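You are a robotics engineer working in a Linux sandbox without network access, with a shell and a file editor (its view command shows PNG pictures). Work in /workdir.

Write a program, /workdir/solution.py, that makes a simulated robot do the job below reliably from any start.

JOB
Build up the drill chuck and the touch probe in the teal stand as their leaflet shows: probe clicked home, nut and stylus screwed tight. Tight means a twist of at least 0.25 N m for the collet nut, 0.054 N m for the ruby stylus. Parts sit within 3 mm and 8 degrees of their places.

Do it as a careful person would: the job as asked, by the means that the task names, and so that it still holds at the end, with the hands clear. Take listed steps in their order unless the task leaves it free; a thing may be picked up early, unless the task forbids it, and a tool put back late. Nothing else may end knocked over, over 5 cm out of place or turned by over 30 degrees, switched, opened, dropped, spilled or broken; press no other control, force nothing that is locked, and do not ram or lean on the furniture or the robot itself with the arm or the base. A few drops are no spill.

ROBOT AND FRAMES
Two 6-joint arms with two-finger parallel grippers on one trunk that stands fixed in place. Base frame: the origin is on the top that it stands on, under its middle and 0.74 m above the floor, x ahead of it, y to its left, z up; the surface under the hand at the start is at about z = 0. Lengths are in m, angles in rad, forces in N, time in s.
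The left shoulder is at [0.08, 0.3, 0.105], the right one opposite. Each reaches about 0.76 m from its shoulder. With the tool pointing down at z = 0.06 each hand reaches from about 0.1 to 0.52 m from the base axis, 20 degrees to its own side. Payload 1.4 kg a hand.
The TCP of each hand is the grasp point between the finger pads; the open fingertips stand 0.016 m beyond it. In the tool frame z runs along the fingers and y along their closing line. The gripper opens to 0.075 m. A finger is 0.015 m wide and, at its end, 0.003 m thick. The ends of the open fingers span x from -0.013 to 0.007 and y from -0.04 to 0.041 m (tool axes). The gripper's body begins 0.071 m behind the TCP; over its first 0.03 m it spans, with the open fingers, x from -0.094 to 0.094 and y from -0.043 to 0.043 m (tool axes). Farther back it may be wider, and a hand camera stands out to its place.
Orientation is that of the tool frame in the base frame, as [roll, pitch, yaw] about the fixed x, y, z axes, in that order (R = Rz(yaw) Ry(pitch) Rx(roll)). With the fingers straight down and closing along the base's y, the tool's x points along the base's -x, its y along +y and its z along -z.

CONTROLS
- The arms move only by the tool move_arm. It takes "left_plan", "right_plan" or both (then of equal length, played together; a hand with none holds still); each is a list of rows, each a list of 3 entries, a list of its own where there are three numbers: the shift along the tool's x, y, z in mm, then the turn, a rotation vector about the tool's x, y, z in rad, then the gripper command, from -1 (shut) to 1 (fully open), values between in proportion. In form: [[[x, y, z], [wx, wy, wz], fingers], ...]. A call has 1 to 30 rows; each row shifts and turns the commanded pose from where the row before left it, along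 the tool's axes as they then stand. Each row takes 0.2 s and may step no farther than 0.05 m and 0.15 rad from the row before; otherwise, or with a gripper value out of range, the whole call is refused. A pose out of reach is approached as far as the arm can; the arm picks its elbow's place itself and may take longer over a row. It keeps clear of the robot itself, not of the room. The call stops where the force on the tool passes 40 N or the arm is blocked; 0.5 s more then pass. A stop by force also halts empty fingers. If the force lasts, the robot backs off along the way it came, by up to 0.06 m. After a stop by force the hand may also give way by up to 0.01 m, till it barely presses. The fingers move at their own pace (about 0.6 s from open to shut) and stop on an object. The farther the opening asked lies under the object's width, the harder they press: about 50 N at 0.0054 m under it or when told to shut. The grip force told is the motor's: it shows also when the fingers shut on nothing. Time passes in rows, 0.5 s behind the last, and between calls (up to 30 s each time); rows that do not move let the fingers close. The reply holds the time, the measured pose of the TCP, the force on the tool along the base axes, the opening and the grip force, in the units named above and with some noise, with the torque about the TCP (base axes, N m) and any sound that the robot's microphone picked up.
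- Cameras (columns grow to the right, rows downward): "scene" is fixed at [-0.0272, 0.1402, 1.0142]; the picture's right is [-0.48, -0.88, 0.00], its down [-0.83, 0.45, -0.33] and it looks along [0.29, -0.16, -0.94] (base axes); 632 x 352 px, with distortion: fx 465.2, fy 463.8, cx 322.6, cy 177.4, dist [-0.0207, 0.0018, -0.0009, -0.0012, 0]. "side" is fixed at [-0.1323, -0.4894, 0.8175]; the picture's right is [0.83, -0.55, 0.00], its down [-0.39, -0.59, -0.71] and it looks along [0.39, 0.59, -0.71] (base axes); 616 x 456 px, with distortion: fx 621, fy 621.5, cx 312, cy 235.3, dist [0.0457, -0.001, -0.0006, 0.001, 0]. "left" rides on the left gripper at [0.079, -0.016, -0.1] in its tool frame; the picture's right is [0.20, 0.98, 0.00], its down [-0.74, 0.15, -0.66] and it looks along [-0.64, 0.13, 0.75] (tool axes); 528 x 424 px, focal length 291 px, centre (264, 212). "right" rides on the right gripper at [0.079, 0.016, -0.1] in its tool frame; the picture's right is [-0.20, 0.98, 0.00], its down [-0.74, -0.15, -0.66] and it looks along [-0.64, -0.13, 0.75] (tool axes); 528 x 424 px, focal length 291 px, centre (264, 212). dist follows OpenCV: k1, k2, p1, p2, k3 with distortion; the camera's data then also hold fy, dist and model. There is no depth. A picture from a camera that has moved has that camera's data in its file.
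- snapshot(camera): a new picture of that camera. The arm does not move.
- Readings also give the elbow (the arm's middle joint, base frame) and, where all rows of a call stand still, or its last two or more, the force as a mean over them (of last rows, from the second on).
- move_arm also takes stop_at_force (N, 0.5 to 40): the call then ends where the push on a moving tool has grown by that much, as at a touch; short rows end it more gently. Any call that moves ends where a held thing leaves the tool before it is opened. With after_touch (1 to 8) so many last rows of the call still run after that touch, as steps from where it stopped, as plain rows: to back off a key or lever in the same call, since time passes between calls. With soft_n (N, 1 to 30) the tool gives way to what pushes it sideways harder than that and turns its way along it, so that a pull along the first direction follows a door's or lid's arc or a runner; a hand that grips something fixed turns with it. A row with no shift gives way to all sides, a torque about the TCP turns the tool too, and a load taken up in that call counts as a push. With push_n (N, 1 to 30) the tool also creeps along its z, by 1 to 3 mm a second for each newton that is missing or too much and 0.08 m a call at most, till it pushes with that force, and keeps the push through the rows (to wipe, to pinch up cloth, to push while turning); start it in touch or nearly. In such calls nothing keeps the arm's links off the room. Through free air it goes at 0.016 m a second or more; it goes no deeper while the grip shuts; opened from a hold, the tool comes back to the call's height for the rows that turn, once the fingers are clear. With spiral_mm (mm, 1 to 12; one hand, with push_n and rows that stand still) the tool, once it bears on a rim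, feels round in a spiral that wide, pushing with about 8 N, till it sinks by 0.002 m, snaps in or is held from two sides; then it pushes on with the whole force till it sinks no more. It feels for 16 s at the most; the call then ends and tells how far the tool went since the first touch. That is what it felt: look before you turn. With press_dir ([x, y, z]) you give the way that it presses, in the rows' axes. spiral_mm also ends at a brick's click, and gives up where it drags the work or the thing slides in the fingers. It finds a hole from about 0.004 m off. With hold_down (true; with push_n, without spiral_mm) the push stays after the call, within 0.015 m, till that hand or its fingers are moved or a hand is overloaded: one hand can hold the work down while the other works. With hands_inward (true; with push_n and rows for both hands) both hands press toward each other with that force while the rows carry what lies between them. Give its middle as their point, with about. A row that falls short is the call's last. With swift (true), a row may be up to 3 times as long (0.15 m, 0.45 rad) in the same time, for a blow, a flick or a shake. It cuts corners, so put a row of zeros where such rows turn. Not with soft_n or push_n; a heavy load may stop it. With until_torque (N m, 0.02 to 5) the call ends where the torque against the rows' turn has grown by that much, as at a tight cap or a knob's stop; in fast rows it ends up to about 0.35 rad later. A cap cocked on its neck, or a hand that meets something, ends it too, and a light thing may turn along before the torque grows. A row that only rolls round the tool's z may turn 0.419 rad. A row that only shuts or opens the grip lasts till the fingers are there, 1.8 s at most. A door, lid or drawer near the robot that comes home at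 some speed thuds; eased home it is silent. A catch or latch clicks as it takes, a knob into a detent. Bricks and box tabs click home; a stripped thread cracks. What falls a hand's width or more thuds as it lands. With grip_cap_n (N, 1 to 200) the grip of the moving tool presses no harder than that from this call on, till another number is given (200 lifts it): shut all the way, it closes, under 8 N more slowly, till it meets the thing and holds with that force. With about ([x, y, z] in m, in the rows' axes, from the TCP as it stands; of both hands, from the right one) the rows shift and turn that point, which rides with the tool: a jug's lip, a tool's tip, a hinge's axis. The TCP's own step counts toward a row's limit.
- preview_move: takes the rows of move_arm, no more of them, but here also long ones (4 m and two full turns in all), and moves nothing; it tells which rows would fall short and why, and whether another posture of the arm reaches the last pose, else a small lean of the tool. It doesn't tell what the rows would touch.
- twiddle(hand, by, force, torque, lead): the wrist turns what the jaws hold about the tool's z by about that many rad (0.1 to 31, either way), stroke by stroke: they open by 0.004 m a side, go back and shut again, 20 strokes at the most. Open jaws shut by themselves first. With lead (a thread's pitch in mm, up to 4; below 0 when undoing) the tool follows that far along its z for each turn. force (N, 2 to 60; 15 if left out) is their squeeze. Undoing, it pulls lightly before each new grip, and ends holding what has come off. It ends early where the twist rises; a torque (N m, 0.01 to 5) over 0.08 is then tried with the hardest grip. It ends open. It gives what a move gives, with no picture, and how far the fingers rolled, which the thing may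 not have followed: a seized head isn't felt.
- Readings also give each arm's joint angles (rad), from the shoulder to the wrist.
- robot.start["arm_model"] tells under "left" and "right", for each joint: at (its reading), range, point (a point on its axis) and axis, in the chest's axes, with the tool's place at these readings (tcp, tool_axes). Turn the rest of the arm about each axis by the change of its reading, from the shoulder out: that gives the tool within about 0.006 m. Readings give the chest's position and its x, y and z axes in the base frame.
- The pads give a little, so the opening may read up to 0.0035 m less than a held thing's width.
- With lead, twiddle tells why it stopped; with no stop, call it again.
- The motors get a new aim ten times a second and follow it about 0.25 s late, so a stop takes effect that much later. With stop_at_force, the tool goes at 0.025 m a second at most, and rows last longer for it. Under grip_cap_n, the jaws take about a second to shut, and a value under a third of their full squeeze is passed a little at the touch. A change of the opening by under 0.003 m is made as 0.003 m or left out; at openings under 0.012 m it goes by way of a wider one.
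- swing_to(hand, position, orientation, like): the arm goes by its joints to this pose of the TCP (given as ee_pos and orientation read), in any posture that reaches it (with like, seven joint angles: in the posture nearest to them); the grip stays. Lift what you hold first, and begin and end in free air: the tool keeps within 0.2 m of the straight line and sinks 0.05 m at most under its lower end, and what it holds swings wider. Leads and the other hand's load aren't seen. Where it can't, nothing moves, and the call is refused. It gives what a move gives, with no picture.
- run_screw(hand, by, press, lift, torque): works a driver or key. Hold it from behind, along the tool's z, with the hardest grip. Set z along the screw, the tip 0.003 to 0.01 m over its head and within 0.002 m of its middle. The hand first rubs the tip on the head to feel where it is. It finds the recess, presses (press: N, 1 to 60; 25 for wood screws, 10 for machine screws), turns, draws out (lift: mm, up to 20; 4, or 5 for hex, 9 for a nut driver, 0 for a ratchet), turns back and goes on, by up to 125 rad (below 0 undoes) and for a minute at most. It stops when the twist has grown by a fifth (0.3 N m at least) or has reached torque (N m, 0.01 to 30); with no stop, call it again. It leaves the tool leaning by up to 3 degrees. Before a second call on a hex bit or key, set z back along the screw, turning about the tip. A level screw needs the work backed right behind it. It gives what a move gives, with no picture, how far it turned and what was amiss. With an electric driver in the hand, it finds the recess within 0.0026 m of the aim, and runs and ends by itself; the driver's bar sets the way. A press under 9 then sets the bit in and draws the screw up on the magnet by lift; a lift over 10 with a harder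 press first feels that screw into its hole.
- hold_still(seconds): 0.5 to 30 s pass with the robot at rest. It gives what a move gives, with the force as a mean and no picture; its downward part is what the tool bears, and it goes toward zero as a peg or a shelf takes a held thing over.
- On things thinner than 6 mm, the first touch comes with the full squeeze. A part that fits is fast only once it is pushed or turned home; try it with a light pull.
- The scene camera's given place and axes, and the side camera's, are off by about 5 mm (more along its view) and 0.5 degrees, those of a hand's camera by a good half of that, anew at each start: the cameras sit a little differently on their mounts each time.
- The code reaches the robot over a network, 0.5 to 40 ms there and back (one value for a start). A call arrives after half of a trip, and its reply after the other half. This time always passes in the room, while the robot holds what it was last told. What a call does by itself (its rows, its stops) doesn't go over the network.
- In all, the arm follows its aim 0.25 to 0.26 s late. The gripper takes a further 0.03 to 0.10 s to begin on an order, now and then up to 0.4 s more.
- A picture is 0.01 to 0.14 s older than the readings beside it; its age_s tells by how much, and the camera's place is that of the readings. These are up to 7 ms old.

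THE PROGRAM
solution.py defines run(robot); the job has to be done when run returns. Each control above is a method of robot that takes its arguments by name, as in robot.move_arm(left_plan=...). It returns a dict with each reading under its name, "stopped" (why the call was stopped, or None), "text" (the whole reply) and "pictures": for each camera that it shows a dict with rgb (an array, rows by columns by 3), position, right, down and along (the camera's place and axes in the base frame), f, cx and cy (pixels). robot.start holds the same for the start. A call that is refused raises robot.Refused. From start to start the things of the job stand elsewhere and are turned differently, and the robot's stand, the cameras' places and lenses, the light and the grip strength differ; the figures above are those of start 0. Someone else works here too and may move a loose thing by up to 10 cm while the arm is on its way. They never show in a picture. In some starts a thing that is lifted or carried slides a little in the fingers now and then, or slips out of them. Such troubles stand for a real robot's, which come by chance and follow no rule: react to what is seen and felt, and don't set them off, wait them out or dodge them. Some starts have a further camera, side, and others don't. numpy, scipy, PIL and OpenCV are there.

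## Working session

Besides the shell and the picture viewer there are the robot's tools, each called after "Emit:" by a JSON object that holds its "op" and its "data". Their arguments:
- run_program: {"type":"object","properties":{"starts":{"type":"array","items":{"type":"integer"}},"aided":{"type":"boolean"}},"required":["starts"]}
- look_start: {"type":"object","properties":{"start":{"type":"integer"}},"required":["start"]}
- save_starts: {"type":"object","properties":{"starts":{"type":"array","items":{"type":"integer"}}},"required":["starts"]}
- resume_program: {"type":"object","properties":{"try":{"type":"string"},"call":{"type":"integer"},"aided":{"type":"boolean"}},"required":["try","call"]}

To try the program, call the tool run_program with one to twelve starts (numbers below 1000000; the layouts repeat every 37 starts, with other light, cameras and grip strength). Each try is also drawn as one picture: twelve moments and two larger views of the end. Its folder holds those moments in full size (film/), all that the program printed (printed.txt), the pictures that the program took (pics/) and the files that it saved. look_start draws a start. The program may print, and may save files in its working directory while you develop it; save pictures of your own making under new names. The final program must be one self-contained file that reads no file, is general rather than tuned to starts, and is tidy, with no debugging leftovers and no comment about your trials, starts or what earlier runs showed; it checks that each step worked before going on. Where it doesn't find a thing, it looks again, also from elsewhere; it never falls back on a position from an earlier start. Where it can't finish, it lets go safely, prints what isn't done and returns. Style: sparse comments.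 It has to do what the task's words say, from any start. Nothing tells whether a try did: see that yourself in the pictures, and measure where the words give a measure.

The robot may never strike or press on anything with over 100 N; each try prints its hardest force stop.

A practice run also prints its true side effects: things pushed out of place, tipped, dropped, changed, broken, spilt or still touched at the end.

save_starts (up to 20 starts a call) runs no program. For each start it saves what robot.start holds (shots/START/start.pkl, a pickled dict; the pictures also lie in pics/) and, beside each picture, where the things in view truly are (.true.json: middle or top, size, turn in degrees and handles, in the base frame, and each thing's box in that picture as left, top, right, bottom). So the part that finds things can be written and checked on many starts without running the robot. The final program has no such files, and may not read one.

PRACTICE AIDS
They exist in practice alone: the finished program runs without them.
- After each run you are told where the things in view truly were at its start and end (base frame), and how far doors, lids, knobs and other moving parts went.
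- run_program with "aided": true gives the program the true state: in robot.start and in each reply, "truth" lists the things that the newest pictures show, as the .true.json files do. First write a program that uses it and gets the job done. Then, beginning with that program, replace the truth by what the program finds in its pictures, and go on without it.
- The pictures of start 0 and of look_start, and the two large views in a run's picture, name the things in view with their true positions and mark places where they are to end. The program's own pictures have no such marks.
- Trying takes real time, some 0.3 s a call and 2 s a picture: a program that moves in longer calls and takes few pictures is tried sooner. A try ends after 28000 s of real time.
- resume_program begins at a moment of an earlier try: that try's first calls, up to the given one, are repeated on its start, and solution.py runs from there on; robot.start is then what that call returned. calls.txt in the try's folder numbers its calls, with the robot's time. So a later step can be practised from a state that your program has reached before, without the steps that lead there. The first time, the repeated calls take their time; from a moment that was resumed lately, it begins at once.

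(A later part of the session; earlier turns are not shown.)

View /workdir/runs/037_start8/film.png

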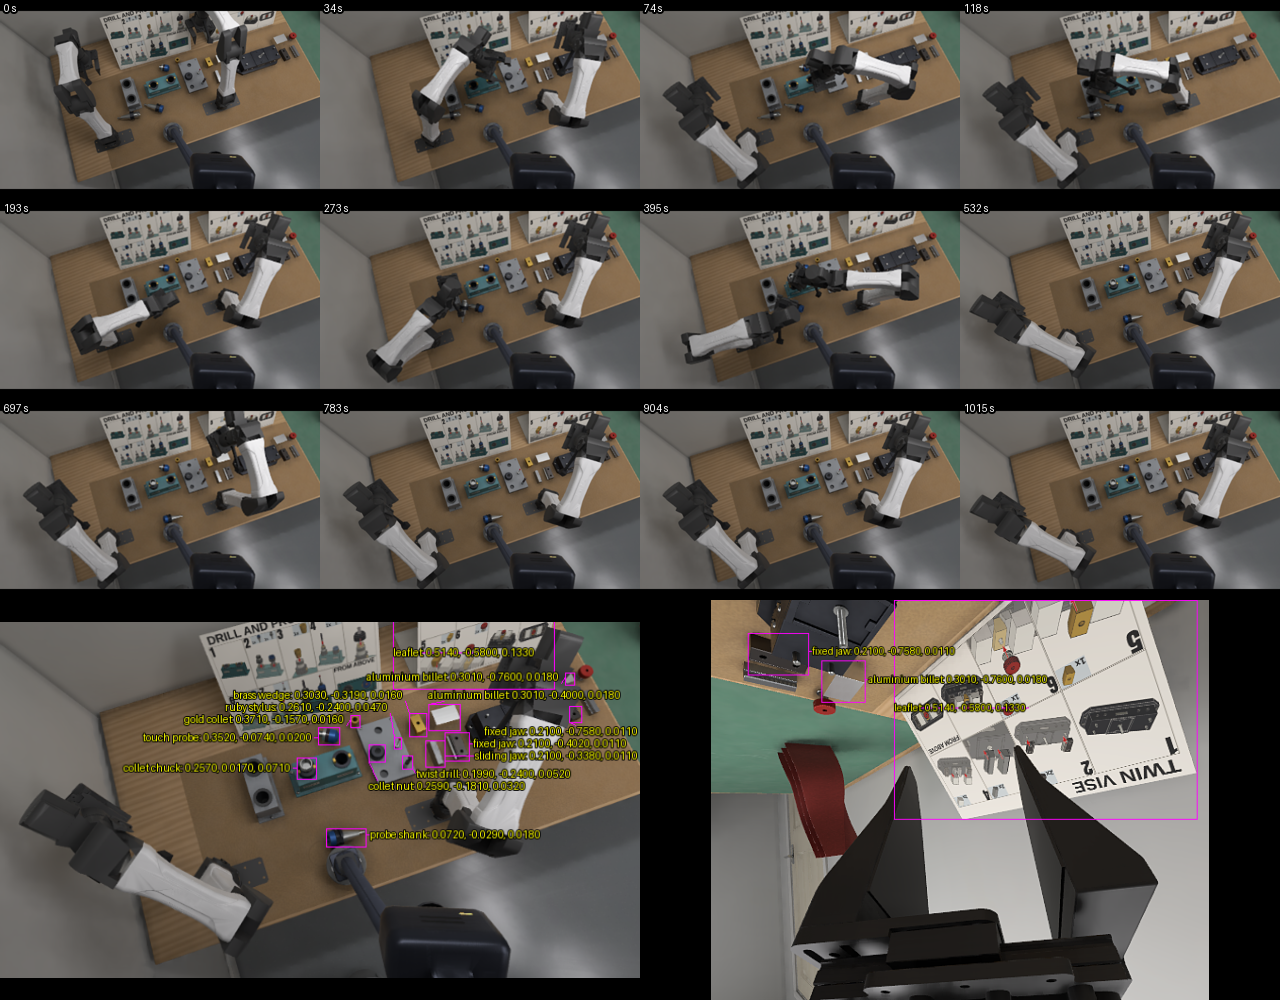

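```bash
cd /workdir && cat build.sh && wc -l src/*.py && cat src/a_geom.py src/b_model.py
```

```text
#!/bin/bash
cd /workdir
if [ -n "$1" ]; then cat src/[a-z]_*.py dev/harness.py dev/$1.py > solution.py; else cat src/[a-z]_*.py | grep -v '#D$' > solution.py; fi
python -m py_compile solution.py && wc -l solution.py
   175 src/a_geom.py
   215 src/b_model.py
   174 src/c_view.py
   197 src/d_arm.py
   254 src/e_cell.py
   111 src/f_survey.py
   227 src/g_find.py
   168 src/h_grasp.py
   172 src/i_handle.py
   263 src/j_build.py
   100 src/k_job.py
  2056 total
"""Builds up the drill chuck and the touch probe in the teal stand.

Everything is reckoned in the frame of the teal stand (origin under its middle, DRILL socket at +y).
The hand cameras measure the stands' edges, which calibrates the arms and places each picture.
"""
import cv2
import numpy as np
from numpy.linalg import inv, norm
from scipy.spatial.transform import Rotation

PI = np.pi
MM = 0.001
X, Y, Z = np.eye(3)


class Trouble(Exception):
    """A step went wrong; looking again and another go may mend it."""


# ---------------------------------------------------------------- geometry

def unit(v):
    return v / np.maximum(norm(v, axis=-1, keepdims=True), 1e-12)


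def pose(shift=(0, 0, 0), turn=(0, 0, 0)):
    shift, turn = np.broadcast_arrays(np.asarray(shift, float), np.asarray(turn, float))
    T = np.zeros(shift.shape[:-1] + (4, 4))
    T[..., :3, :3] = Rotation.from_rotvec(turn.reshape(-1, 3).copy()).as_matrix().reshape(shift.shape + (3,))
    T[..., :3, 3] = shift
    T[..., 3, 3] = 1
    return T


def spin(axis, angle):
    return pose(turn=np.asarray(angle, float)[..., None] * axis)


def frame(origin, z, x=(1, 0.013, 0.007)):
    z = unit(np.asarray(z, float))
    y = unit(np.cross(z, x))
    T = np.zeros(np.broadcast_shapes(np.shape(origin), y.shape)[:-1] + (4, 4))
    T[..., :3, 0], T[..., :3, 1], T[..., :3, 2], T[..., :3, 3] = np.cross(y, z), y, z, origin
    T[..., 3, 3] = 1
    return T


def carry(T, points):
    return points @ T[..., :3, :3].swapaxes(-1, -2) + T[..., None, :3, 3]


def rotvec(T):
    return Rotation.from_matrix(T[..., :3, :3].reshape(-1, 3, 3)).as_rotvec().reshape(T.shape[:-2] + (3,))


def gap(A, B):
    """Shift and turn, in world axes, that lead from pose A to pose B."""
    return np.concatenate([B[..., :3, 3] - A[..., :3, 3], rotvec(B @ inv(A))], -1)


def nudge(T, step):
    out = pose(turn=step[..., 3:]) @ T
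    out[..., :3, 3] = T[..., :3, 3] + step[..., :3]
    return out


def glide(A, B, n):
    return nudge(A, np.linspace(0, 1, n + 1)[1:, None] * gap(A, B))


def tilt(T):
    return np.arccos(np.clip(T[..., 2, 2], -1, 1))


def ramp(value, low, high):
    return np.clip((value - low) / (high - low), 0, 1)


def grid(*axes):
    return np.stack(np.meshgrid(*axes, indexing="ij"), -1).reshape(-1, len(axes))


# ---------------------------------------------------------------- the arm's build

JOINT_AT = np.array([[0, 0, 0], [20, 0, 0], [0, 0, 264], [245, 0, 60], [0, 0, -74], [0, 0, 0]]) * MM
JOINT_AXIS = np.array([Z, Y, Y, Y, X, Z])
LOW = np.array([-2.5, -1.5, -1.25, -3.07, -1.5, -2.03])
HIGH = np.array([2.5, 2.02, 1.45, -0.07, 1.5, 2.03])
FLANGE = pose([-0.044, 0, -0.1663], PI * Y)
LINK_MASS = [(1, 1.47, (0, 0, 0.13)), (2, 0.98, (0.12, 0, 0.054)), (3, 0.47, (0, 0, -0.058)), (5, 0.7, (0, 0, -0.07))]
FULL_OPEN = 0.075


def chain(q):
    """Frames of the six links and of the tool, from the shoulder."""
    steps = pose(JOINT_AT, q[..., None] * JOINT_AXIS)
    frames = [steps[..., 0, :, :]]
    for j in range(1, 6):
        frames.append(frames[-1] @ steps[..., j, :, :])
    return frames + [frames[-1] @ FLANGE]


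def joints_for(T):
    """Joint angles for tool poses given from the shoulder; NaN where out of reach."""
    H = T @ inv(FLANGE)
    x, y, z = np.moveaxis(H[..., :3, 3], -1, 0)
    heading = np.arctan2(y, x)
    M = spin(Z, -heading) @ H
    pitch = np.arctan2(M[..., 0, 2], M[..., 2, 2])
    u, v = np.hypot(x, y) - 0.02 + 0.074 * np.sin(pitch), z + 0.074 * np.cos(pitch)
    upper, fore = 0.264, np.hypot(0.245, 0.06)
    with np.errstate(invalid="ignore"):
        bend = np.arccos((u * u + v * v - upper ** 2 - fore ** 2) / (2 * upper * fore))
    shoulder = np.arctan2(u, v) - np.arctan2(fore * np.sin(bend), upper + fore * np.cos(bend))
    elbow = bend + np.arctan2(0.06, 0.245) - PI / 2
    return np.stack([heading, shoulder, elbow, pitch - shoulder - elbow, -np.arcsin(np.clip(M[..., 1, 2], -1, 1)),
                     np.arctan2(M[..., 1, 0], M[..., 1, 1])], -1)


def jacobian(frames):
    axes = np.stack([F[..., :3, :3] @ axis for F, axis in zip(frames, JOINT_AXIS)], -2)
    levers = np.stack([frames[-1][..., :3, 3] - F[..., :3, 3] for F in frames[:6]], -2)
    return np.concatenate([np.cross(axes, levers), axes], -1).swapaxes(-1, -2)


def nimbleness(q):
    """Near zero where the arm is close to a posture that it can't be steered in."""
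    return np.linalg.svd(jacobian(chain(q)), compute_uv=False)[..., -1]


def slack(q):
    return np.nan_to_num(np.minimum(q - LOW, HIGH - q).min(-1), nan=-1)


def weight_torque(frames, weights):
    torque = np.zeros(frames[0].shape[:-2] + (6,))
    for link, mass, centre in weights:
        at = carry(frames[link], np.array([centre]))[..., 0, :]
        for j in range(1, min(link, 5) + 1):
            lever = np.cross(at - frames[j][..., :3, 3], -9.81 * mass * Z)
            torque[..., j] += (lever * (frames[j][..., :3, :3] @ JOINT_AXIS[j])).sum(-1)
    return torque


def beads(a, b, n):
    return np.linspace(a, b, n) * MM


def finger_balls():
    """Balls (x, y, z, radius) that fill a finger whose pad lies in the plane y = 0."""
    rows = []
    for z, back, front, thick, n in [(14, -4, 5, 4, 4), (10, -9, 5, 5, 4), (5, -14, 5, 7, 4), (-1, -19, 4, 9, 4),
                                     (-8, -24, 4, 11, 4), (-17, -30, 3, 14, 4), (-28, -38, 1, 18, 4),
                                     (-41, -52, -1, 23, 4), (-57, -80, -4, 31, 6)]:
        rows.append(beads([back, thick / 2, z, thick / 2], [front, thick / 2, z, thick / 2], n))
    return np.vstack(rows)


FINGER = finger_balls()
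PALM = np.vstack([beads([x, -34, z, 15], [x, 34, z, 15], 5) for x, z in ((-82, -74), (-58, -74), (-34, -77), (-12, -80))]
                 + [beads([-44, 0, -100, 30], [-44, 0, -166, 32], 4), beads([-80, 0, -95, 20], [-80, 0, -105, 20], 1)])
LINK_BALLS = {0: beads([0, 0, -70, 55], [10, 0, 0, 58], 2), 1: beads([0, 0, 50, 42], [0, 0, 264, 52], 6),
              2: beads([20, 0, 55, 48], [245, 0, 60, 42], 7),
              3: np.vstack([beads([60, 0, -74, 42], [45, 0, -25, 38], 2)])}


def hand_balls(opening, side):
    finger = FINGER + [0, opening / 2, 0, 0]
    camera = np.vstack([beads([-10, 0, -120, 9], [66, -15 * side, -114, 9], 7), beads([84, -17 * side, -108, 21], 0, 1)])
    return np.vstack([finger, finger * [1, -1, 1, 1], PALM, camera])


def moved_balls(T, balls):
    centres = carry(T, balls[:, :3])
    return np.concatenate([centres, np.broadcast_to(balls[:, 3:], centres.shape[:-1] + (1,))], -1)


# ---------------------------------------------------------------- the things

def line(a, b, n):
    """Edge samples: rows of place and direction."""
    a, b = np.array(a, float), np.array(b, float)
    return np.hstack([a + (b - a) * ((np.arange(n) + 0.5) / n)[:, None], np.tile(unit(b - a), (n, 1))])


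def circle(x, y, z, r, n):
    a = (np.arange(n) + 0.5) * 2 * PI / n
    return np.column_stack([x + r * np.cos(a), y + r * np.sin(a), z + 0 * a, -np.sin(a), np.cos(a), 0 * a])


def outline(corners, pitch):
    corners = np.array(corners, float)
    return np.vstack([line(a, b, max(3, int(norm(b - a) / pitch))) for a, b in zip(corners, np.roll(corners, -1, 0))])


class Solid:
    """Boxes (low corner, high corner) and upright cones (x, y, z0, z1, r0, r1) at a pose T."""

    def __init__(self, boxes=(), cones=(), T=None, edges=None, dark=False):
        self.dark = dark
        self.boxes = np.reshape(boxes, (-1, 2, 3)) * MM
        self.cones = np.reshape(cones, (-1, 6)) * MM
        self.T = np.eye(4) if T is None else T
        self.own_edges = None if edges is None else edges * [MM, MM, MM, 1, 1, 1]
        corners = [self.boxes.reshape(-1, 3)]
        for x, y, z0, z1, r0, r1 in self.cones:
            r = max(r0, r1)
            corners.append([[x - r, y - r, z0], [x + r, y + r, z1]])
        corners = np.vstack(corners)
        self.bounds = corners.min(0), corners.max(0)

    def edges(self, eye):
        return self.own_edges

    def distance(self, points, near=0.08):
        p = carry(inv(self.T), points)
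        low, high = self.bounds
        out = norm(np.maximum(np.abs(p - (low + high) / 2) - (high - low) / 2, 0), axis=-1)
        close = out < near
        p, best = p[close], np.inf
        for low, high in self.boxes:
            d = np.abs(p - (low + high) / 2) - (high - low) / 2
            best = np.minimum(best, norm(np.maximum(d, 0), axis=-1) + np.minimum(d.max(-1), 0))
        for x, y, z0, z1, r0, r1 in self.cones:
            side = np.hypot(p[:, 0] - x, p[:, 1] - y) - np.interp(p[:, 2], [z0, z1], [r0, r1])
            end = np.maximum(z0 - p[:, 2], p[:, 2] - z1)
            best = np.minimum(best, np.hypot(np.maximum(side, 0), np.maximum(end, 0)) + np.minimum(np.maximum(side, end), 0))
        out[close] = best
        return out

    def hides(self, points, eye, skin=3e-4):
        back = inv(self.T)
        p = carry(back, points)
        d = carry(back, eye[None]) - p
        d = np.where(np.abs(d) < 1e-9, 1e-9, d)

        def crosses(low, high):
            a, b = (low - p) / d, (high - p) / d
            return np.maximum(np.minimum(a, b).max(1), 0) < np.minimum(np.maximum(a, b).min(1), 1)

        close = crosses(*self.bounds)
        p, d = p[close], d[close]
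        hit = np.zeros(len(p), bool)
        for low, high in self.boxes if len(p) else ():
            hit |= crosses(low + skin, high - skin)
        for x, y, z0, z1, r0, r1 in self.cones if len(p) else ():
            a, b = (z0 + skin - p[:, 2]) / d[:, 2], (z1 - skin - p[:, 2]) / d[:, 2]
            t0, t1 = np.maximum(np.minimum(a, b), 0), np.minimum(np.maximum(a, b), 1)
            slope = (r1 - r0) / (z1 - z0)
            u, v, r, dr = p[:, 0] - x, p[:, 1] - y, r0 - skin + slope * (p[:, 2] - z0), slope * d[:, 2]
            A, B, C = d[:, 0] ** 2 + d[:, 1] ** 2 - dr * dr, u * d[:, 0] + v * d[:, 1] - r * dr, u * u + v * v - r * r
            t = np.array([t0, t1, np.clip(-B / np.maximum(A, 1e-12), t0, t1)])
            hit |= (t0 < t1) & (((A * t + 2 * B) * t + C).min(0) < 0)
        close[close] = hit
        return close


SOCKET_Y, SOCKET_TOP, KEY_HEIGHT = 0.0472, 0.080, 0.010
PLATE = np.array([5.2, -180.8, 90, 55, 19.7])


def make_stands():
    """The teal stand with the grey stand and the plate that are screwed down beside it."""
    edges, boxes, cones = [], [], []

    def block(x, y, dx, dy, z0, z1, pitch=7):
        corners = [(x - dx, y - dy), (x + dx, y - dy), (x + dx, y + dy), (x - dx, y + dy)]
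        boxes.append([(*corners[0], z0), (*corners[2], z1)])
        edges.append(outline([(*c, z1) for c in corners], pitch))
        edges.append(outline([(*c, z0) for c in corners], 2 * pitch))
        edges.extend(line((*c, z0), (*c, z1), 8) for c in corners if z1 - z0 > 30)

    def ring(x, y, z0, z1, bore):
        cones.append((x, y, z0, z1, 24, 24))
        edges.extend([circle(x, y, z1, 24, 24), circle(x, y, z0, 24, 24), circle(x, y, z1, bore, 20)])

    block(0, 0, 32, 80, 7, 72)
    block(0, 0, 41.2, 94.5, 0, 7, 9)
    block(10, 175.8, 75, 30.2, 4.5, 71.7)
    block(10, 175.8, 88, 36, 0, 4.5, 11)
    block(*PLATE[:4], 0, PLATE[4])
    for k in (-1, 1):
        y = k * SOCKET_Y / MM
        ring(0, y, 72, 80, 16)
        ring(10 + k * 42.2, 175.8, 71.7, 78, 16.5)
        boxes.extend([(-8, y + j - 5.5, 79), (8, y + j + 5.5, 90)] for j in (-21.5, 21.5))
        edges.append(outline([(-32, y + a, 44.3 + b) for a, b in ((-22.2, -8.4), (22.2, -8.4), (22.2, 8.4), (-22.2, 8.4))], 6))
    edges.extend([circle(-58, -150.7, PLATE[4], 11.4, 12), circle(66.5, -180.8, PLATE[4], 10.5, 12)])
    return Solid(boxes, cones, edges=np.vstack(edges))


def make_relief():
    """The stands' heights on a millimetre grid, drawn a little narrow."""
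    stands, relief = make_stands(), np.zeros((800, 800))
    for (x0, y0, _), (x1, y1, z) in sorted(np.rint(stands.boxes / MM).astype(int), key=lambda box: box[1, 2]):
        relief[402 + x0:399 + x1, 402 + y0:399 + y1] = z * MM
    for x, y, _, z, r, _ in stands.cones / MM:
        relief = np.maximum(relief, z * MM * (np.hypot(*np.ogrid[-400 - x:400 - x, -400 - y:400 - y])[:800, :800] < r - 2))
    return relief


RELIEF = make_relief()


def ground(points):
    i = np.rint(points[..., :2] / MM + 400).astype(int).clip(0, 799)
    return RELIEF[i[..., 0], i[..., 1]]


STEEL, DARK, BLUE, GOLD, RUBY = range(5)
HOLDER = [(-68.4, 3, STEEL), (-66.5, 4.7, STEEL), (-62.4, 4.7, STEEL), (-61, 3, STEEL), (-48.3, 3, STEEL), (-48.3, 8.7, STEEL),
          (0, 15.9, DARK), (0, 23, DARK), (7.3, 23, DARK), (11, 19.3, DARK), (15, 23, DARK), (20, 23, DARK)]
# Turned profiles as (z, radius, material up to the next point), the bore at the top, the mass, and the tilts it can rest at.
PROFILES = {
    "shank": (HOLDER + [(20, 20, BLUE), (36, 20, BLUE)], 10, 0.45, (76, 84, 91, 180)),
    "probe": ([(-12, 10, STEEL), (0, 10, STEEL), (0, 20, STEEL), (8.5, 20, DARK), (18, 20, BLUE), (34.5, 20, BLUE),
               (45, 10.8, BLUE)], 3, 0.2, (90, 0, 180)),
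    "chuck": (HOLDER + [(20, 15.5, STEEL), (37, 15.5, STEEL), (50, 15.8, STEEL)], 12.3, 0.48, (76, 84, 91, 180)),
    "nut": ([(0, 20.5, DARK), (16.3, 20.5, DARK), (23, 17, DARK)], 8.2, 0.15, (0, 90, 180)),
    "collet": ([(0, 9, GOLD), (25, 12.2, GOLD), (32, 12.2, GOLD)], 6.5, 0.05, (0, 84, 180)),
    "drill": ([(0, 6, STEEL), (50, 6, DARK), (92, 6, DARK), (96, 0.5, DARK)], 0, 0.05, (90,)),
    "stylus": ([(-6, 2, STEEL), (0, 2, STEEL), (0, 7, STEEL), (12, 7, STEEL), (12, 2, STEEL), (51.5, 2, RUBY),
                (53, 3.5, RUBY), (55, 4, RUBY), (57, 3.5, RUBY), (59, 1, RUBY)], 0, 0.01, (93,)),
}
FOOT_BORES = {"nut": 0.016, "collet": 0.0065}
MARK_AT = {"shank": 0.028, "probe": 0.026, "chuck": 0.01, "nut": 0.011, "collet": 0.016, "drill": 0.07, "stylus": 0.055}
ORDER = "chuck", "shank", "collet", "drill", "nut", "probe", "stylus"
PUT_TILTS = {"shank": [86], "probe": [90], "chuck": [89], "nut": [0, 90], "collet": [0, 84], "drill": [90], "stylus": [93]}
PLATE_HOLES = {"drill": (-0.058, -0.2105, 0.004), "stylus": (0.004, -0.2105, 0.0197)}


class Part(Solid):
    def __init__(self, name):
        rows, bore, self.mass, rests = PROFILES[name]
        super().__init__(cones=[(0, 0, a[0], b[0], a[1], b[1]) for a, b in zip(rows, rows[1:]) if b[0] > a[0]], dark=True)
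        self.name, self.bore, self.rests = name, bore * MM, np.radians(rests)
        self.put_tilts = np.radians(PUT_TILTS[name])
        self.z, self.r = np.array(rows)[:, :2].T * MM
        self.material = np.array(rows)[:, 2].astype(int)
        self.middle, self.mark = (self.z[0] + self.z[-1]) / 2, MARK_AT[name]
        z = np.linspace(self.z[0], self.z[-1], 100)[1:-1]
        self.centre = np.array([np.average(z, weights=self.radius(z) ** 2) * Z])
        self.balls = np.vstack([[(0, 0, z, r) for z, r in zip(np.linspace(z0, z1, n), np.linspace(r0, r1, n))]
                                for _, _, z0, z1, r0, r1 in self.cones for n in [int((z1 - z0) / 0.008) + 2]])
        self.skin = np.vstack([circle(0, 0, z, r, 10)[:, :3] for _, _, z, r in self.balls])
        self.own = self.material_at(np.array([[1, 0, self.mark]]))[0]
        self.spots, self.spot_material, self.area = map(np.array, zip(*map(self.aspect, np.linspace(0, PI, 13))))
        self.T, self.turned = None, 0.0

    def radius(self, z):
        return np.interp(z, self.z + 1e-9 * np.arange(len(self.z)), self.r, left=-1, right=-1)

    def aspect(self, angle):
        """Spots on the part as seen from this angle off its axis (every third lies just beside it), their materials, the area."""
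        size = np.hypot(self.z[-1] - self.middle, self.r.max()) + 0.006
        across = np.linspace(-1, 1, 61)
        rays = grid(size * across, (self.r.max() + 0.006) * across[::2], size * across[::-1])
        rays = (carry(spin(Y, angle), rays) + self.middle * Z).reshape(-1, len(across), 3)
        inside = np.hypot(rays[..., 0], rays[..., 1]) < self.radius(rays[..., 2])
        hit, depth = inside.any(1), self.distance(rays)
        beside = np.abs(depth.min(1) - 0.004) < 0.0015
        on, off, share = rays[hit, inside[hit].argmax(1)], rays[beside, depth[beside].argmin(1)], np.arange(48) * 0.618034 % 1
        weights = np.cumsum(np.bincount(self.material_at(on))[self.material_at(on)] ** -0.7)
        spots = on[np.searchsorted(weights, share * weights[-1])]
        spots[::3] = off[(share[::3] * len(off)).astype(int)]
        return spots, self.material_at(spots), hit.mean()

    def material_at(self, points):
        material = self.material[np.searchsorted(self.z, points[:, 2]).clip(1, len(self.z) - 1) - 1]
        return np.where(norm(points[:, :2], axis=1) < self.bore * (points[:, 2] > self.z[-1] - 0.004), DARK, material)

    def at_rest(self, x, y, heading, lean):
        """Poses with the most telling spot over (x, y), lowered till they touch the bench or the stands."""
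        T = spin(Z, heading) @ spin(Y, lean) @ spin(Z, PI / 10)
        T[..., 0, 3], T[..., 1, 3] = x - self.mark * T[..., 0, 2], y - self.mark * T[..., 1, 2]
        skin = carry(T, self.skin)
        T[..., 2, 3] = (ground(skin) - skin[..., 2]).max(-1)
        return T

    def edges(self, eye):
        """Creases, and the outline as seen from eye (in the part's frame)."""
        rings = [(z, r) for z, r in zip(self.z, self.r) if r > 0.005] + [(self.z[-1], self.bore)] * (self.bore > 0)
        rings += [(0, FOOT_BORES[self.name])] if self.name in FOOT_BORES else []
        edges = [circle(0, 0, z, r, int(12 + r / 0.0012)) for z, r in rings]
        for _, _, z0, z1, r0, r1 in self.cones:
            c = (r0 + (r1 - r0) * (eye[2] - z0) / (z1 - z0)) / max(np.hypot(eye[0], eye[1]), 1e-6)
            for a in np.arctan2(eye[1], eye[0]) + np.arccos(c) * np.array([-1, 1]) if abs(c) < 1 else ():
                way = np.array([np.cos(a), np.sin(a), 0])
                edges.append(line(r0 * way + z0 * Z, r1 * way + z1 * Z, int((z1 - z0) / 0.0025) + 1))
        return np.vstack(edges)
```

```bash
cd /workdir && cat src/d_arm.py src/e_cell.py
```

```text
# ---------------------------------------------------------------- one arm

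# What sets the true arm apart from its readings, each with its usual value and its doubt.
USUAL, DOUBT = np.array(
    [(0, 0.015)] * 3 + [(0, 0.065), (0, 0.04), (0, 0.05)]  # joint zeros
    + [(0.004, 0.015), (0, 0.006), (0, 0.004), (0, 0.007), (-0.016, 0.01), (0, 0.001)]  # shift and turn of the whole reach
    + [(0.0009, 0.0004), (0.002, 0.0012), (0.007, 0.003), (0.009, 0.004)]  # flex per N m
    + [(0.0015, 0.002), (0.002, 0.0015), (-0.002, 0.001), (-0.001, 0.001)]  # play
    + [(0, 0.003)] * 3 + [(0, 0.005)] * 3  # the camera's mount
    + [(0, 0.006), (0, 0.006), (0, 0.006)]).T  # the shoulder's place and heading
STIFFNESS = np.array([80, 80, 80, 10, 10, 10])
PICTURE_SCATTER = np.diag([4e-4] * 3 + [1.5e-3] * 3) ** 2


class Arm:
    """Joint angles q are always as read; poses are true ones, after calibration."""

    def __init__(self, cell, name):
        self.cell, self.name = cell, name
        self.side = k = 1 if name == "left" else -1
        self.shoulder = pose([0.06, 0.3 * k, 0.105])
        self.mount = frame([0.0787, -0.0163 * k, -0.1002], [-0.6429, 0.1332 * k, 0.7543], [0.2028 * k, 0.9792, 0])
        self.errors, self.doubt = USUAL.copy(), np.diag(DOUBT ** 2)
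        self.sights = []
        self.bias = np.eye(4)
        self.q, self.play = None, np.zeros(6)
        self.load, self.load_pose, self.grasp, self.bearing = None, None, None, 1.0
        self.push = np.zeros(6)
        self.fingers = 1.0
        self.unsent = np.zeros(3)

    def read(self, reply):
        T = pose(reply[self.name + "_ee_pos"], Rotation.from_euler("xyz", reply[self.name + "_orientation"]).as_rotvec())
        q = joints_for(inv(self.shoulder) @ T)
        if self.q is None:
            self.aim = self.command = q
        else:
            self.play = np.clip(self.play + (q - self.q) / 0.002, -1, 1)
        self.q = q
        self.opening = reply[self.name + "_opening"]
        self.force = np.array(reply[self.name + "_contact_force"])
        self.torque = np.array(reply[self.name + "_wrist_torque"])

    def strain(self, q):
        """How far each of the first twenty errors puts the joints off their readings."""
        frames, eye = chain(np.nan_to_num(q, nan=0.5)), np.eye(6)
        torque = weight_torque(frames, LINK_MASS) - 0.4 * self.effort(frames)
        J = jacobian(frames)
        reach = np.tile(eye, q.shape[:-1] + (1, 1))
        reach[..., :3, 3:] = np.cross(frames[-1][..., None, :3, 3], np.eye(3))
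        reach = J.swapaxes(-1, -2) @ np.linalg.solve(J @ J.swapaxes(-1, -2) + 1e-4 * eye, reach)
        return np.concatenate([0 * J + eye, reach, (eye * torque[..., None])[..., 1:5],
                               (eye * np.tanh(10 * torque[..., None]))[..., [1, 4]], (0 * J + eye * self.play)[..., [0, 5]]], -1)

    def root(self, errors):
        return self.cell.robot_pose @ self.shoulder @ pose([*errors[26:28], 0], errors[28] * Z)

    def lens(self, errors=None):
        return nudge(self.mount, (self.errors if errors is None else errors)[20:26])

    def camera_model(self, q, strain, errors):
        return self.root(errors) @ chain(q + strain @ errors[:20])[-1] @ self.lens(errors)

    def camera_slopes(self, q, strain):
        T = self.camera_model(q, strain, self.errors)
        return T, np.stack([gap(T, self.camera_model(q, strain, self.errors + e)) for e in 1e-5 * np.eye(len(DOUBT))], -1) / 1e-5

    def calibrate(self):
        q, strain, seen, information = map(np.array, zip(*self.sights))
        weight = information @ inv(np.eye(6) + PICTURE_SCATTER @ information)
        for _ in range(2):
            T, J = self.camera_slopes(q, strain)
            miss = gap(T, seen)
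            w = weight
            for _ in range(3):
                self.doubt = inv(np.einsum("nia,nij,njb->ab", J, w, J, optimize=True) + np.diag(DOUBT ** -2))
                step = self.doubt @ (np.einsum("nia,nij,nj->a", J, w, miss, optimize=True) + (USUAL - self.errors) / DOUBT ** 2)
                rest = miss - J @ step
                w = weight / (1 + np.einsum("ni,nij,nj->n", rest, weight, rest) / 25)[:, None, None]
            self.errors = self.errors + step

    def frames(self, q):
        root = self.bias @ self.root(self.errors)
        return [root @ F for F in chain(q + self.strain(q) @ self.errors[:20])]

    @property
    def tool(self):
        return self.frames(self.q)[-1]

    def solve(self, T, roughly=False):
        T = inv(self.bias @ self.root(self.errors)) @ T
        shifted = inv(pose(self.errors[6:9], self.errors[9:12])) @ T
        q = joints_for(shifted) - self.errors[:6]
        for _ in range(0 if roughly else 3):
            known = np.nan_to_num(q, nan=0.5)
            shifted = nudge(shifted, gap(chain(known + self.strain(known) @ self.errors[:20])[-1], T))
            q = joints_for(shifted) - self.errors[:6] + 0 * q
        return q

    def balls(self, q, opening=None):
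        """The balls of the links, and those of the hand."""
        frames = self.frames(q)
        links = np.concatenate([moved_balls(frames[j], b) for j, b in LINK_BALLS.items()], -2)
        return links, moved_balls(frames[-1], hand_balls(self.opening if opening is None else opening, self.side))

    def effort(self, frames):
        """The joint torques that bear the load and make the push."""
        push = (self.push.reshape(2, 3) @ self.cell.robot_pose[:3, :3]).ravel()
        weights = [(6, self.bearing * self.load.mass, carry(self.load_pose, self.load.centre)[0])] if self.load else []
        return push @ jacobian(frames) - weight_torque(frames, weights)

    def row(self, A, B):
        """The row from one commanded pose to the next. Shifts are taken in tenths of a mm, so the rest is carried on."""
        wanted = B[:3, 3] - A[:3, 3] + self.unsent
        shift = (wanted @ A[:3, :3] / MM).round(1)
        self.unsent = wanted - A[:3, :3] @ shift * MM
        return [shift.tolist(), rotvec(inv(A) @ B).tolist(), float(self.fingers)]

    def follow(self, path, **options):
        """Plays a list of joint aims, a row each. Returns why it stopped short, or None."""
        self.aim = path[-1]
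        path = np.vstack([self.command, path + self.effort(chain(np.array(path))) / STIFFNESS])
        T = chain(path)[-1]
        steps = gap(T[:-1], T[1:])
        pieces = np.maximum(norm(steps[:, :3], axis=1) / 0.04, norm(steps[:, 3:], axis=1) / 0.12).astype(int) + 1
        path = np.vstack([np.linspace(a, b, n + 1)[1:] for a, b, n in zip(path, path[1:], pieces)]).clip(LOW - 0.02, HIGH + 0.02)
        for i in range(0, len(path), 30):
            commands = np.vstack([self.command, path[i:i + 30]])
            T = chain(commands)[-1]
            self.command = commands[-1]
            reply = self.cell.ask("move_arm", **{self.name + "_plan": list(map(self.row, T, T[1:]))}, **options)
            if reply["stopped"] or "out of reach" in reply["text"]:
                self.aim = self.command = self.q
                return reply["stopped"] or "out of reach"
        return None

    def rows_through(self, corners, pace=1.0):
        """Joint aims along straight joint moves from the present aim, easing in and out."""
        corners = np.vstack([self.aim, corners])
        fine = np.vstack([corners[:1]] + [np.linspace(a, b, 21)[1:] for a, b in zip(corners, corners[1:])])
        T = chain(fine)[-1]
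        steps = gap(T[:-1], T[1:])
        length = np.maximum.reduce([norm(steps[:, :3], axis=1) / 0.03, norm(steps[:, 3:], axis=1) / 0.095,
                                    np.abs(np.diff(fine, axis=0)).max(1) / 0.12]) / pace
        length = np.r_[0, np.cumsum(length + 1e-9)]
        t = np.linspace(0, 1, int(length[-1]) + 2)[1:]
        at = length[-1] * (t - 0.4 * np.sin(2 * PI * t) / (2 * PI))
        return np.column_stack([np.interp(at, length, column) for column in fine.T])

    def through(self, poses, **options):
        """Leads the tool through these poses, a row each; the aim keeps its lead over the readings."""
        q = self.solve(np.concatenate([self.tool[None], poses]))
        if slack(q).min() < -0.025:
            raise Trouble(f"the {self.name} arm can't reach that far")
        return self.follow(self.aim + q[1:] - q[0], **options)

    def reaches(self, T):
        """Whether the robot's own control, which keeps a margin round its body, lets the tool go straight to T."""
        q = self.solve(np.array([self.tool, T]))
        if slack(q).min() < -0.025:
            return False
        step = inv(chain(self.command)[-1]) @ chain(self.command + q[1] - q[0])[-1]
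        row = [(step[:3, 3] / MM).tolist(), rotvec(step).tolist(), float(self.fingers)]
        return "fall short" not in self.cell.ask("preview_move", **{self.name + "_plan": [row]})["text"]

    def move(self, T, speed=0.08, **options):
        step = gap(self.tool, T)
        rows = int(max(norm(step[:3]), 0.15 * norm(step[3:])) / (0.2 * speed)) + 1
        return self.through(glide(self.tool, T, rows), **options)

    def shift(self, by, speed=0.08, **options):
        return self.move(pose(by) @ self.tool, speed, **options)

    def settle(self, T, within=0.0007, tries=8):
        """Leads the aim on until the tool is at T."""
        for _ in range(tries):
            miss = gap(self.tool, T)
            if max(norm(miss[:3]), 0.06 * norm(miss[3:])) < within:
                break
            self.move(T)

    def grip(self, opening, **options):
        self.fingers = np.clip(2 * opening / FULL_OPEN - 1, -1, 1)
        self.follow([self.aim], **options)

    def relax(self):
        """Takes off whatever the arm presses or bears."""
        self.push, self.bearing = np.zeros(6), 0.0
        self.follow([self.q])

    def resync(self):
        """In free air, a lag beyond the joints' friction means that the command isn't where it is thought to be."""
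        lag = self.aim - self.q - 0.003 * self.play
        excess = lag - lag.clip(-0.01, 0.01) * (1 if self.load else 0.7)
        self.aim, self.command = self.aim - excess, self.command - excess


# ---------------------------------------------------------------- the work place

ROOM = 0.36, 0.54
BEYOND_PLATE = [(-90, -410, 0), (75, -272, 36)], [(-110, -800, 0), (90, -410, 75)]


class Cell:
    """Both arms, what stands round them, and the ways between."""

    def __init__(self, robot):
        self.robot = robot
        self.random = np.random.default_rng(0)
        self.robot_pose = np.eye(4)
        self.arms = [Arm(self, "left"), Arm(self, "right")]
        self.stands = make_stands()
        self.parts = {name: Part(name) for name in PROFILES}
        self.loose = [self.parts[name] for name in ORDER]
        self.furniture, self.keep_out, self.fixed_cameras = [], [], {}
        self.floor = 0.115
        self.heard = ""
        self.whim, self.handled = 0.0, None
        for arm in self.arms:
            arm.read(robot.start)

    def ask(self, control, **arguments):
        reply = getattr(self.robot, control)(**arguments)
        if "left_ee_pos" in reply:
            self.heard += "".join(line for line in reply["text"].splitlines() if "heard" in line)
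            for arm in self.arms:
                arm.read(reply)
            for arm in self.arms:
                if part := arm.load:
                    part.T = arm.tool @ arm.load_pose
                    if arm.opening < arm.grasp.width / 2:
                        arm.load = None
                        for each in self.arms:
                            each.aim = each.command = each.q
                        raise Trouble(f"the {part.name} slipped out of the fingers")
        return reply

    def other(self, arm):
        return self.arms[arm is self.arms[0]]

    def solids(self, *without):
        return [self.stands] + [p for p in self.parts.values() if p.T is not None and p not in without]

    def room_for(self, balls, without=(), sink=0.0):
        """The least distance of each set of balls from the bench and what stands on it."""
        centres, radii = balls[..., :3], balls[..., 3]
        free = np.minimum.reduce([centres[..., 2] - self.floor + sink, ROOM[0] - centres[..., 0], ROOM[1] - centres[..., 1]])
        for solid in self.solids(*without) + self.furniture + self.keep_out:
            free = np.minimum(free, solid.distance(centres))
        return (free - radii).min(-1)

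    def clearance(self, arm, q, opening=None, without=(), alone=False):
        links, hand = arm.balls(q, opening)
        if arm.load and arm.load not in without:
            hand = np.concatenate([hand, moved_balls(arm.frames(q)[-1] @ arm.load_pose, arm.load.balls)], -2)
        moving = np.concatenate([links[..., 5:, :], hand], -2)
        free = self.room_for(moving, (arm.load, *without))
        other = self.other(arm)
        other_links, other_hand = other.balls(other.q)
        others = other_links[:2] if alone else np.vstack([other_links, other_hand[::3]])
        for a, b in ((hand[..., ::4, :], links[..., :6, :]), (moving[..., ::2, :], others)):
            apart = np.sqrt(np.abs((a[..., :3] ** 2).sum(-1)[..., None] + (b[..., :3] ** 2).sum(-1)[..., None, :]
                                   - 2 * a[..., :3] @ b[..., :3].swapaxes(-1, -2)))
            free = np.minimum(free, (apart - a[..., 3:] - b[..., None, :, 3]).min((-1, -2)) - 0.02)
        return free - (0.02, 0.01, 0.005, 0)[min(len(arm.sights), 3)]

    def travel(self, arm, goal, pace=1.0):
        """Takes an arm to these joint angles. False if there is no free way."""
        for _ in range(3 * (slack(goal) > -0.01)):
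            way = Router(self, arm, goal).way()
            if way is None:
                break
            stopped = arm.follow(arm.rows_through(way[1:], pace))
            if not stopped:
                arm.resync()
                return True
            say('  travel stopped', arm.name, stopped)  #D
            if stopped != "out of reach":
                raise Trouble(f"the {arm.name} arm was stopped on its way: {stopped}")
        return False

    def picture(self, camera, T=None):
        view = View(self.ask("snapshot", camera=camera)["pictures"][camera], camera, T)
        if T is None:
            view.T = self.robot_pose @ view.T
        view.block_out(np.vstack([balls for arm in self.arms for balls in arm.balls(arm.q)]))
        return view

    def look(self, arm, wait=0.5):
        if wait:
            self.ask("hold_still", seconds=wait)
        view = self.picture(arm.name, arm.tool @ arm.lens())
        view.q, view.strain = arm.q, arm.strain(arm.q)
        self.place(arm, view)
        arm.bias = view.T @ inv(arm.camera_model(view.q, view.strain, arm.errors))
        if arm.load:
            arm.load.T = arm.tool @ arm.load_pose
        return view

    def place(self, arm, view):
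        """Finds where a hand's picture was taken by the stands' edges in it, which adds to the arm's calibration."""
        expected, J = arm.camera_slopes(view.q, view.strain)
        spread = J @ arm.doubt @ J.T + PICTURE_SCATTER * (1 + 9 * norm(arm.effort(chain(view.q))))
        distance = np.clip(self.stands.distance(expected[None, :3, 3], 1)[0], 0.08, 0.25)
        doubt = 290 * np.sqrt(np.trace(spread[3:, 3:]) + np.trace(spread[:3, :3]) / distance ** 2)
        solids = self.solids() + self.furniture
        for search in (doubt > 4, 1, 2):
            view.T = expected
            edges = view.edges_of(self.stands, solids)
            if search and len(edges) > 60:
                view.aim_at(edges[::len(edges) // 100 + 1], search * spread, int(np.clip(30 * doubt ** 2, 1000, 25000)), self.random)
            information, fits = place_camera(view, self.stands, solids, expected, spread, (6, 4, 3, 2, 2) if search else (4, 3, 2))
            miss = gap(expected, view.T)
            if fits.sum() > min(20 + 5 * doubt, 120) and fits.mean() > (0.8 if search else 0.7) and miss @ inv(spread) @ miss < 60:
                view.placed = True
                arm.sights.append((view.q, view.strain, view.T, information))
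                arm.calibrate()
                return
        view.T = expected

    def viewpoints(self, arm, target, near, far, count, steepest=0.25):
        """Joint angles from which the hand's camera has the target in its picture, above the fingers."""
        r, n = self.random, 12000
        ways = unit(r.normal(size=(n, 3)))
        ways[:, 2] = np.abs(ways[:, 2])
        cameras = frame(target + ways * r.uniform(near, far, (n, 1)), -ways, r.normal(size=(n, 3)))
        cameras = cameras @ pose(turn=r.uniform([-0.4, -0.35, 0], [-0.2, 0.35, 0], (n, 3)))
        q = arm.solve(cameras[ways[:, 2] > steepest] @ inv(arm.lens()), roughly=True)
        q = q[slack(q) > 0.06]
        q = q[nimbleness(q) > 0.08][:3 * count] if len(q) else q
        return q[self.clearance(arm, q) > 0.025][:count] if len(q) else q

    def sight_of(self, arm, q, points, without=()):
        """Which points the hand's camera would see from q."""
        T = arm.frames(q)[-1] @ arm.lens()
        x, y, depth = carry(inv(T), points).T
        seen = (depth > 0.04) & (np.abs(x) < 0.85 * depth) & (y > -0.68 * depth) & (y < 0.4 * depth)
        seen &= (y < -0.2 * depth) | (np.abs(x) < 0.2 * depth) | (np.abs(x) > 0.55 * depth + y)
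        for solid in self.solids(*without) + self.furniture:
            seen[seen] = ~solid.hides(points[seen], T[:3, 3])
        other = self.other(arm)
        links, hand = other.balls(other.q)
        balls = np.vstack([links, hand[hand[:, 3] > 0.004]])
        rays, to_balls = points[seen] - T[:3, 3], balls[:, :3] - T[:3, 3]
        along = unit(rays) @ to_balls.T
        seen[seen] = ~((along > 0) & (along < norm(rays, axis=1)[:, None])
                       & ((to_balls ** 2).sum(1) - along ** 2 < balls[:, 3] ** 2)).any(1)
        return seen

    def observe(self, arm, points, others=(), near=0.15, steepest=0.1, without=()):
        """A placed picture of these points, from another side than the other views; None if there is none."""
        middle, marks = points.mean(0), self.stands.own_edges[::12, :3]
        q = np.vstack([self.viewpoints(arm, middle - [0, 0, down], a, b, 40, steepest)
                       for down, a, b in ((0, near, 0.25), (0.03, 0.2, 0.33), (0.03, 0.3, 0.5))])
        if not len(q):
            return None
        rays = middle - (arm.frames(q)[-1] @ arm.lens())[:, :3, 3]
        seen = np.array([self.sight_of(arm, one, np.vstack([points, marks]), without) for one in q])
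        score = seen[:, :len(points)].mean(1) ** 2 * np.minimum(seen[:, len(points):].sum(1) / 16, 1) ** 2
        score *= (1.2 - np.abs(unit(rays)[:, 2]) ** 2) / (0.1 + norm(rays, axis=1)) / (1 + 0.1 * np.abs(q - arm.q).max(1))
        for view in others:
            score *= 1.1 - (unit(rays[:, :2]) @ unit((middle - view.eye)[:2])) ** 2
        for i in np.argsort(-score)[:4]:
            if score[i] > 0 and self.travel(arm, q[i]):
                view = self.look(arm)
                if view.placed:
                    return view
        return None


class Router:
    """Finds a free way in joint space."""

    def __init__(self, cell, arm, goal):
        self.cell, self.arm, self.random = cell, arm, cell.random
        self.ends = np.array([arm.q, goal])
        self.end_room = cell.clearance(arm, self.ends) - 0.002

    def advance(self, a, b):
        """As far as the straight move from a to b is free."""
        way = np.linspace(a, b, int(np.abs(b - a).max() / 0.025) + 2)
        for i in range(0, len(way), 16):
            q = way[i:i + 16]
            need = np.minimum(0.016, (self.end_room + 0.025 * np.abs(q[:, None] - self.ends).max(-1)).min(1))
            blocked = self.cell.clearance(self.arm, q) < need
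            if blocked.any():
                return way[max(i + blocked.argmax() - 2, 0)]
        return b

    def free(self, a, b):
        return self.advance(a, b) is b

    def grow(self, tree, towards):
        branch = min(tree, key=lambda branch: norm((branch[-1] - towards) * [2, 2, 1.5, 1, 0.7, 0.7]))
        tree.append(branch + [self.advance(branch[-1], towards)])
        return tree[-1]

    def explore(self):
        """Trees of ways grow from both ends until they meet."""
        start, goal = self.ends
        if self.free(start, goal):
            return [start, goal]
        trees = [[start]], [[goal]]
        for turn in range(240):
            mine, theirs = trees[turn % 2], trees[1 - turn % 2]
            near = mine[self.random.integers(len(mine))][-1] if turn % 4 < 2 else start + self.random.random() * (goal - start)
            vias = np.clip(near + (0.25 + turn / 300) * self.random.normal(size=(8, 6)), LOW + 0.05, HIGH - 0.05)
            branch = self.grow(mine, vias[np.minimum(self.cell.clearance(self.arm, vias), 0.04).argmax()])
            other = self.grow(theirs, branch[-1])
            if other[-1] is branch[-1]:
                rest, way = (branch + other[-2::-1])[::1 - 2 * (turn % 2)], [start]
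                while len(rest) > 1:
                    rest = rest[next(i for i in range(len(rest) - 1, 0, -1) if i == 1 or self.free(rest[0], rest[i])):]
                    way.append(rest[0])
                return way
        return None

    def risk(self, a, b):
        """How long a load is on the way from a to b, weighed by what it would do if it fell."""
        q = np.linspace(*np.broadcast_arrays(a, b), 7)
        T = self.arm.root(self.arm.errors) @ chain(q)[-1]
        steps, (x, y, z) = gap(T[:-1], T[1:]), np.moveaxis((T[:-1] + T[1:])[..., :3, 3] / 2, -1, 0)
        length = np.sqrt((steps ** 2) @ np.repeat([1, 0.1], 3) + 0.01 * (np.diff(q, axis=0) ** 2).sum(-1))
        return (length * (1 + (z / 0.08) ** 2 * (1 + 2 * (ramp(x, 0.04, 0.16) + ramp(-y, 0.12, 0.28) + ramp(-x, 0.14, 0.3))))).sum(0)

    def keep_low(self, way):
        while len(way) < 6:
            i = np.argmax([self.risk(a, b) for a, b in zip(way, way[1:])])
            way.insert(i + 1, (way[i] + way[i + 1]) / 2)
        for size in np.geomspace(0.25, 0.04, 14):
            for i in range(1, len(way) - 1):
                before, after = way[i - 1], way[i + 1]
                towards = before + self.random.random((60, 1)) * (after - before)
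                tries = way[i] + 0.7 * self.random.random((60, 1)) ** 2 * (towards - way[i]) + 0.5 * size * self.random.normal(size=(60, 6))
                tries = np.vstack([way[i], tries.clip(LOW + 0.03, HIGH - 0.03)])
                risk = self.risk(before, tries) + self.risk(tries, after)
                tries = tries[np.argsort(risk)[:(risk < risk[0]).sum()]]
                for q in tries[self.cell.clearance(self.arm, tries) > 0.016][:3] if len(tries) else ():
                    if self.free(before, q) and self.free(q, after):
                        way[i] = q
                        break
        return way

    def way(self):
        way = self.explore()
        if way is None or not self.arm.load:
            return way
        ways = [way] + [self.explore() or way for _ in range(4 * (len(way) > 2))]
        return self.keep_low(min(ways, key=lambda way: sum(map(self.risk, way, way[1:]))))
```

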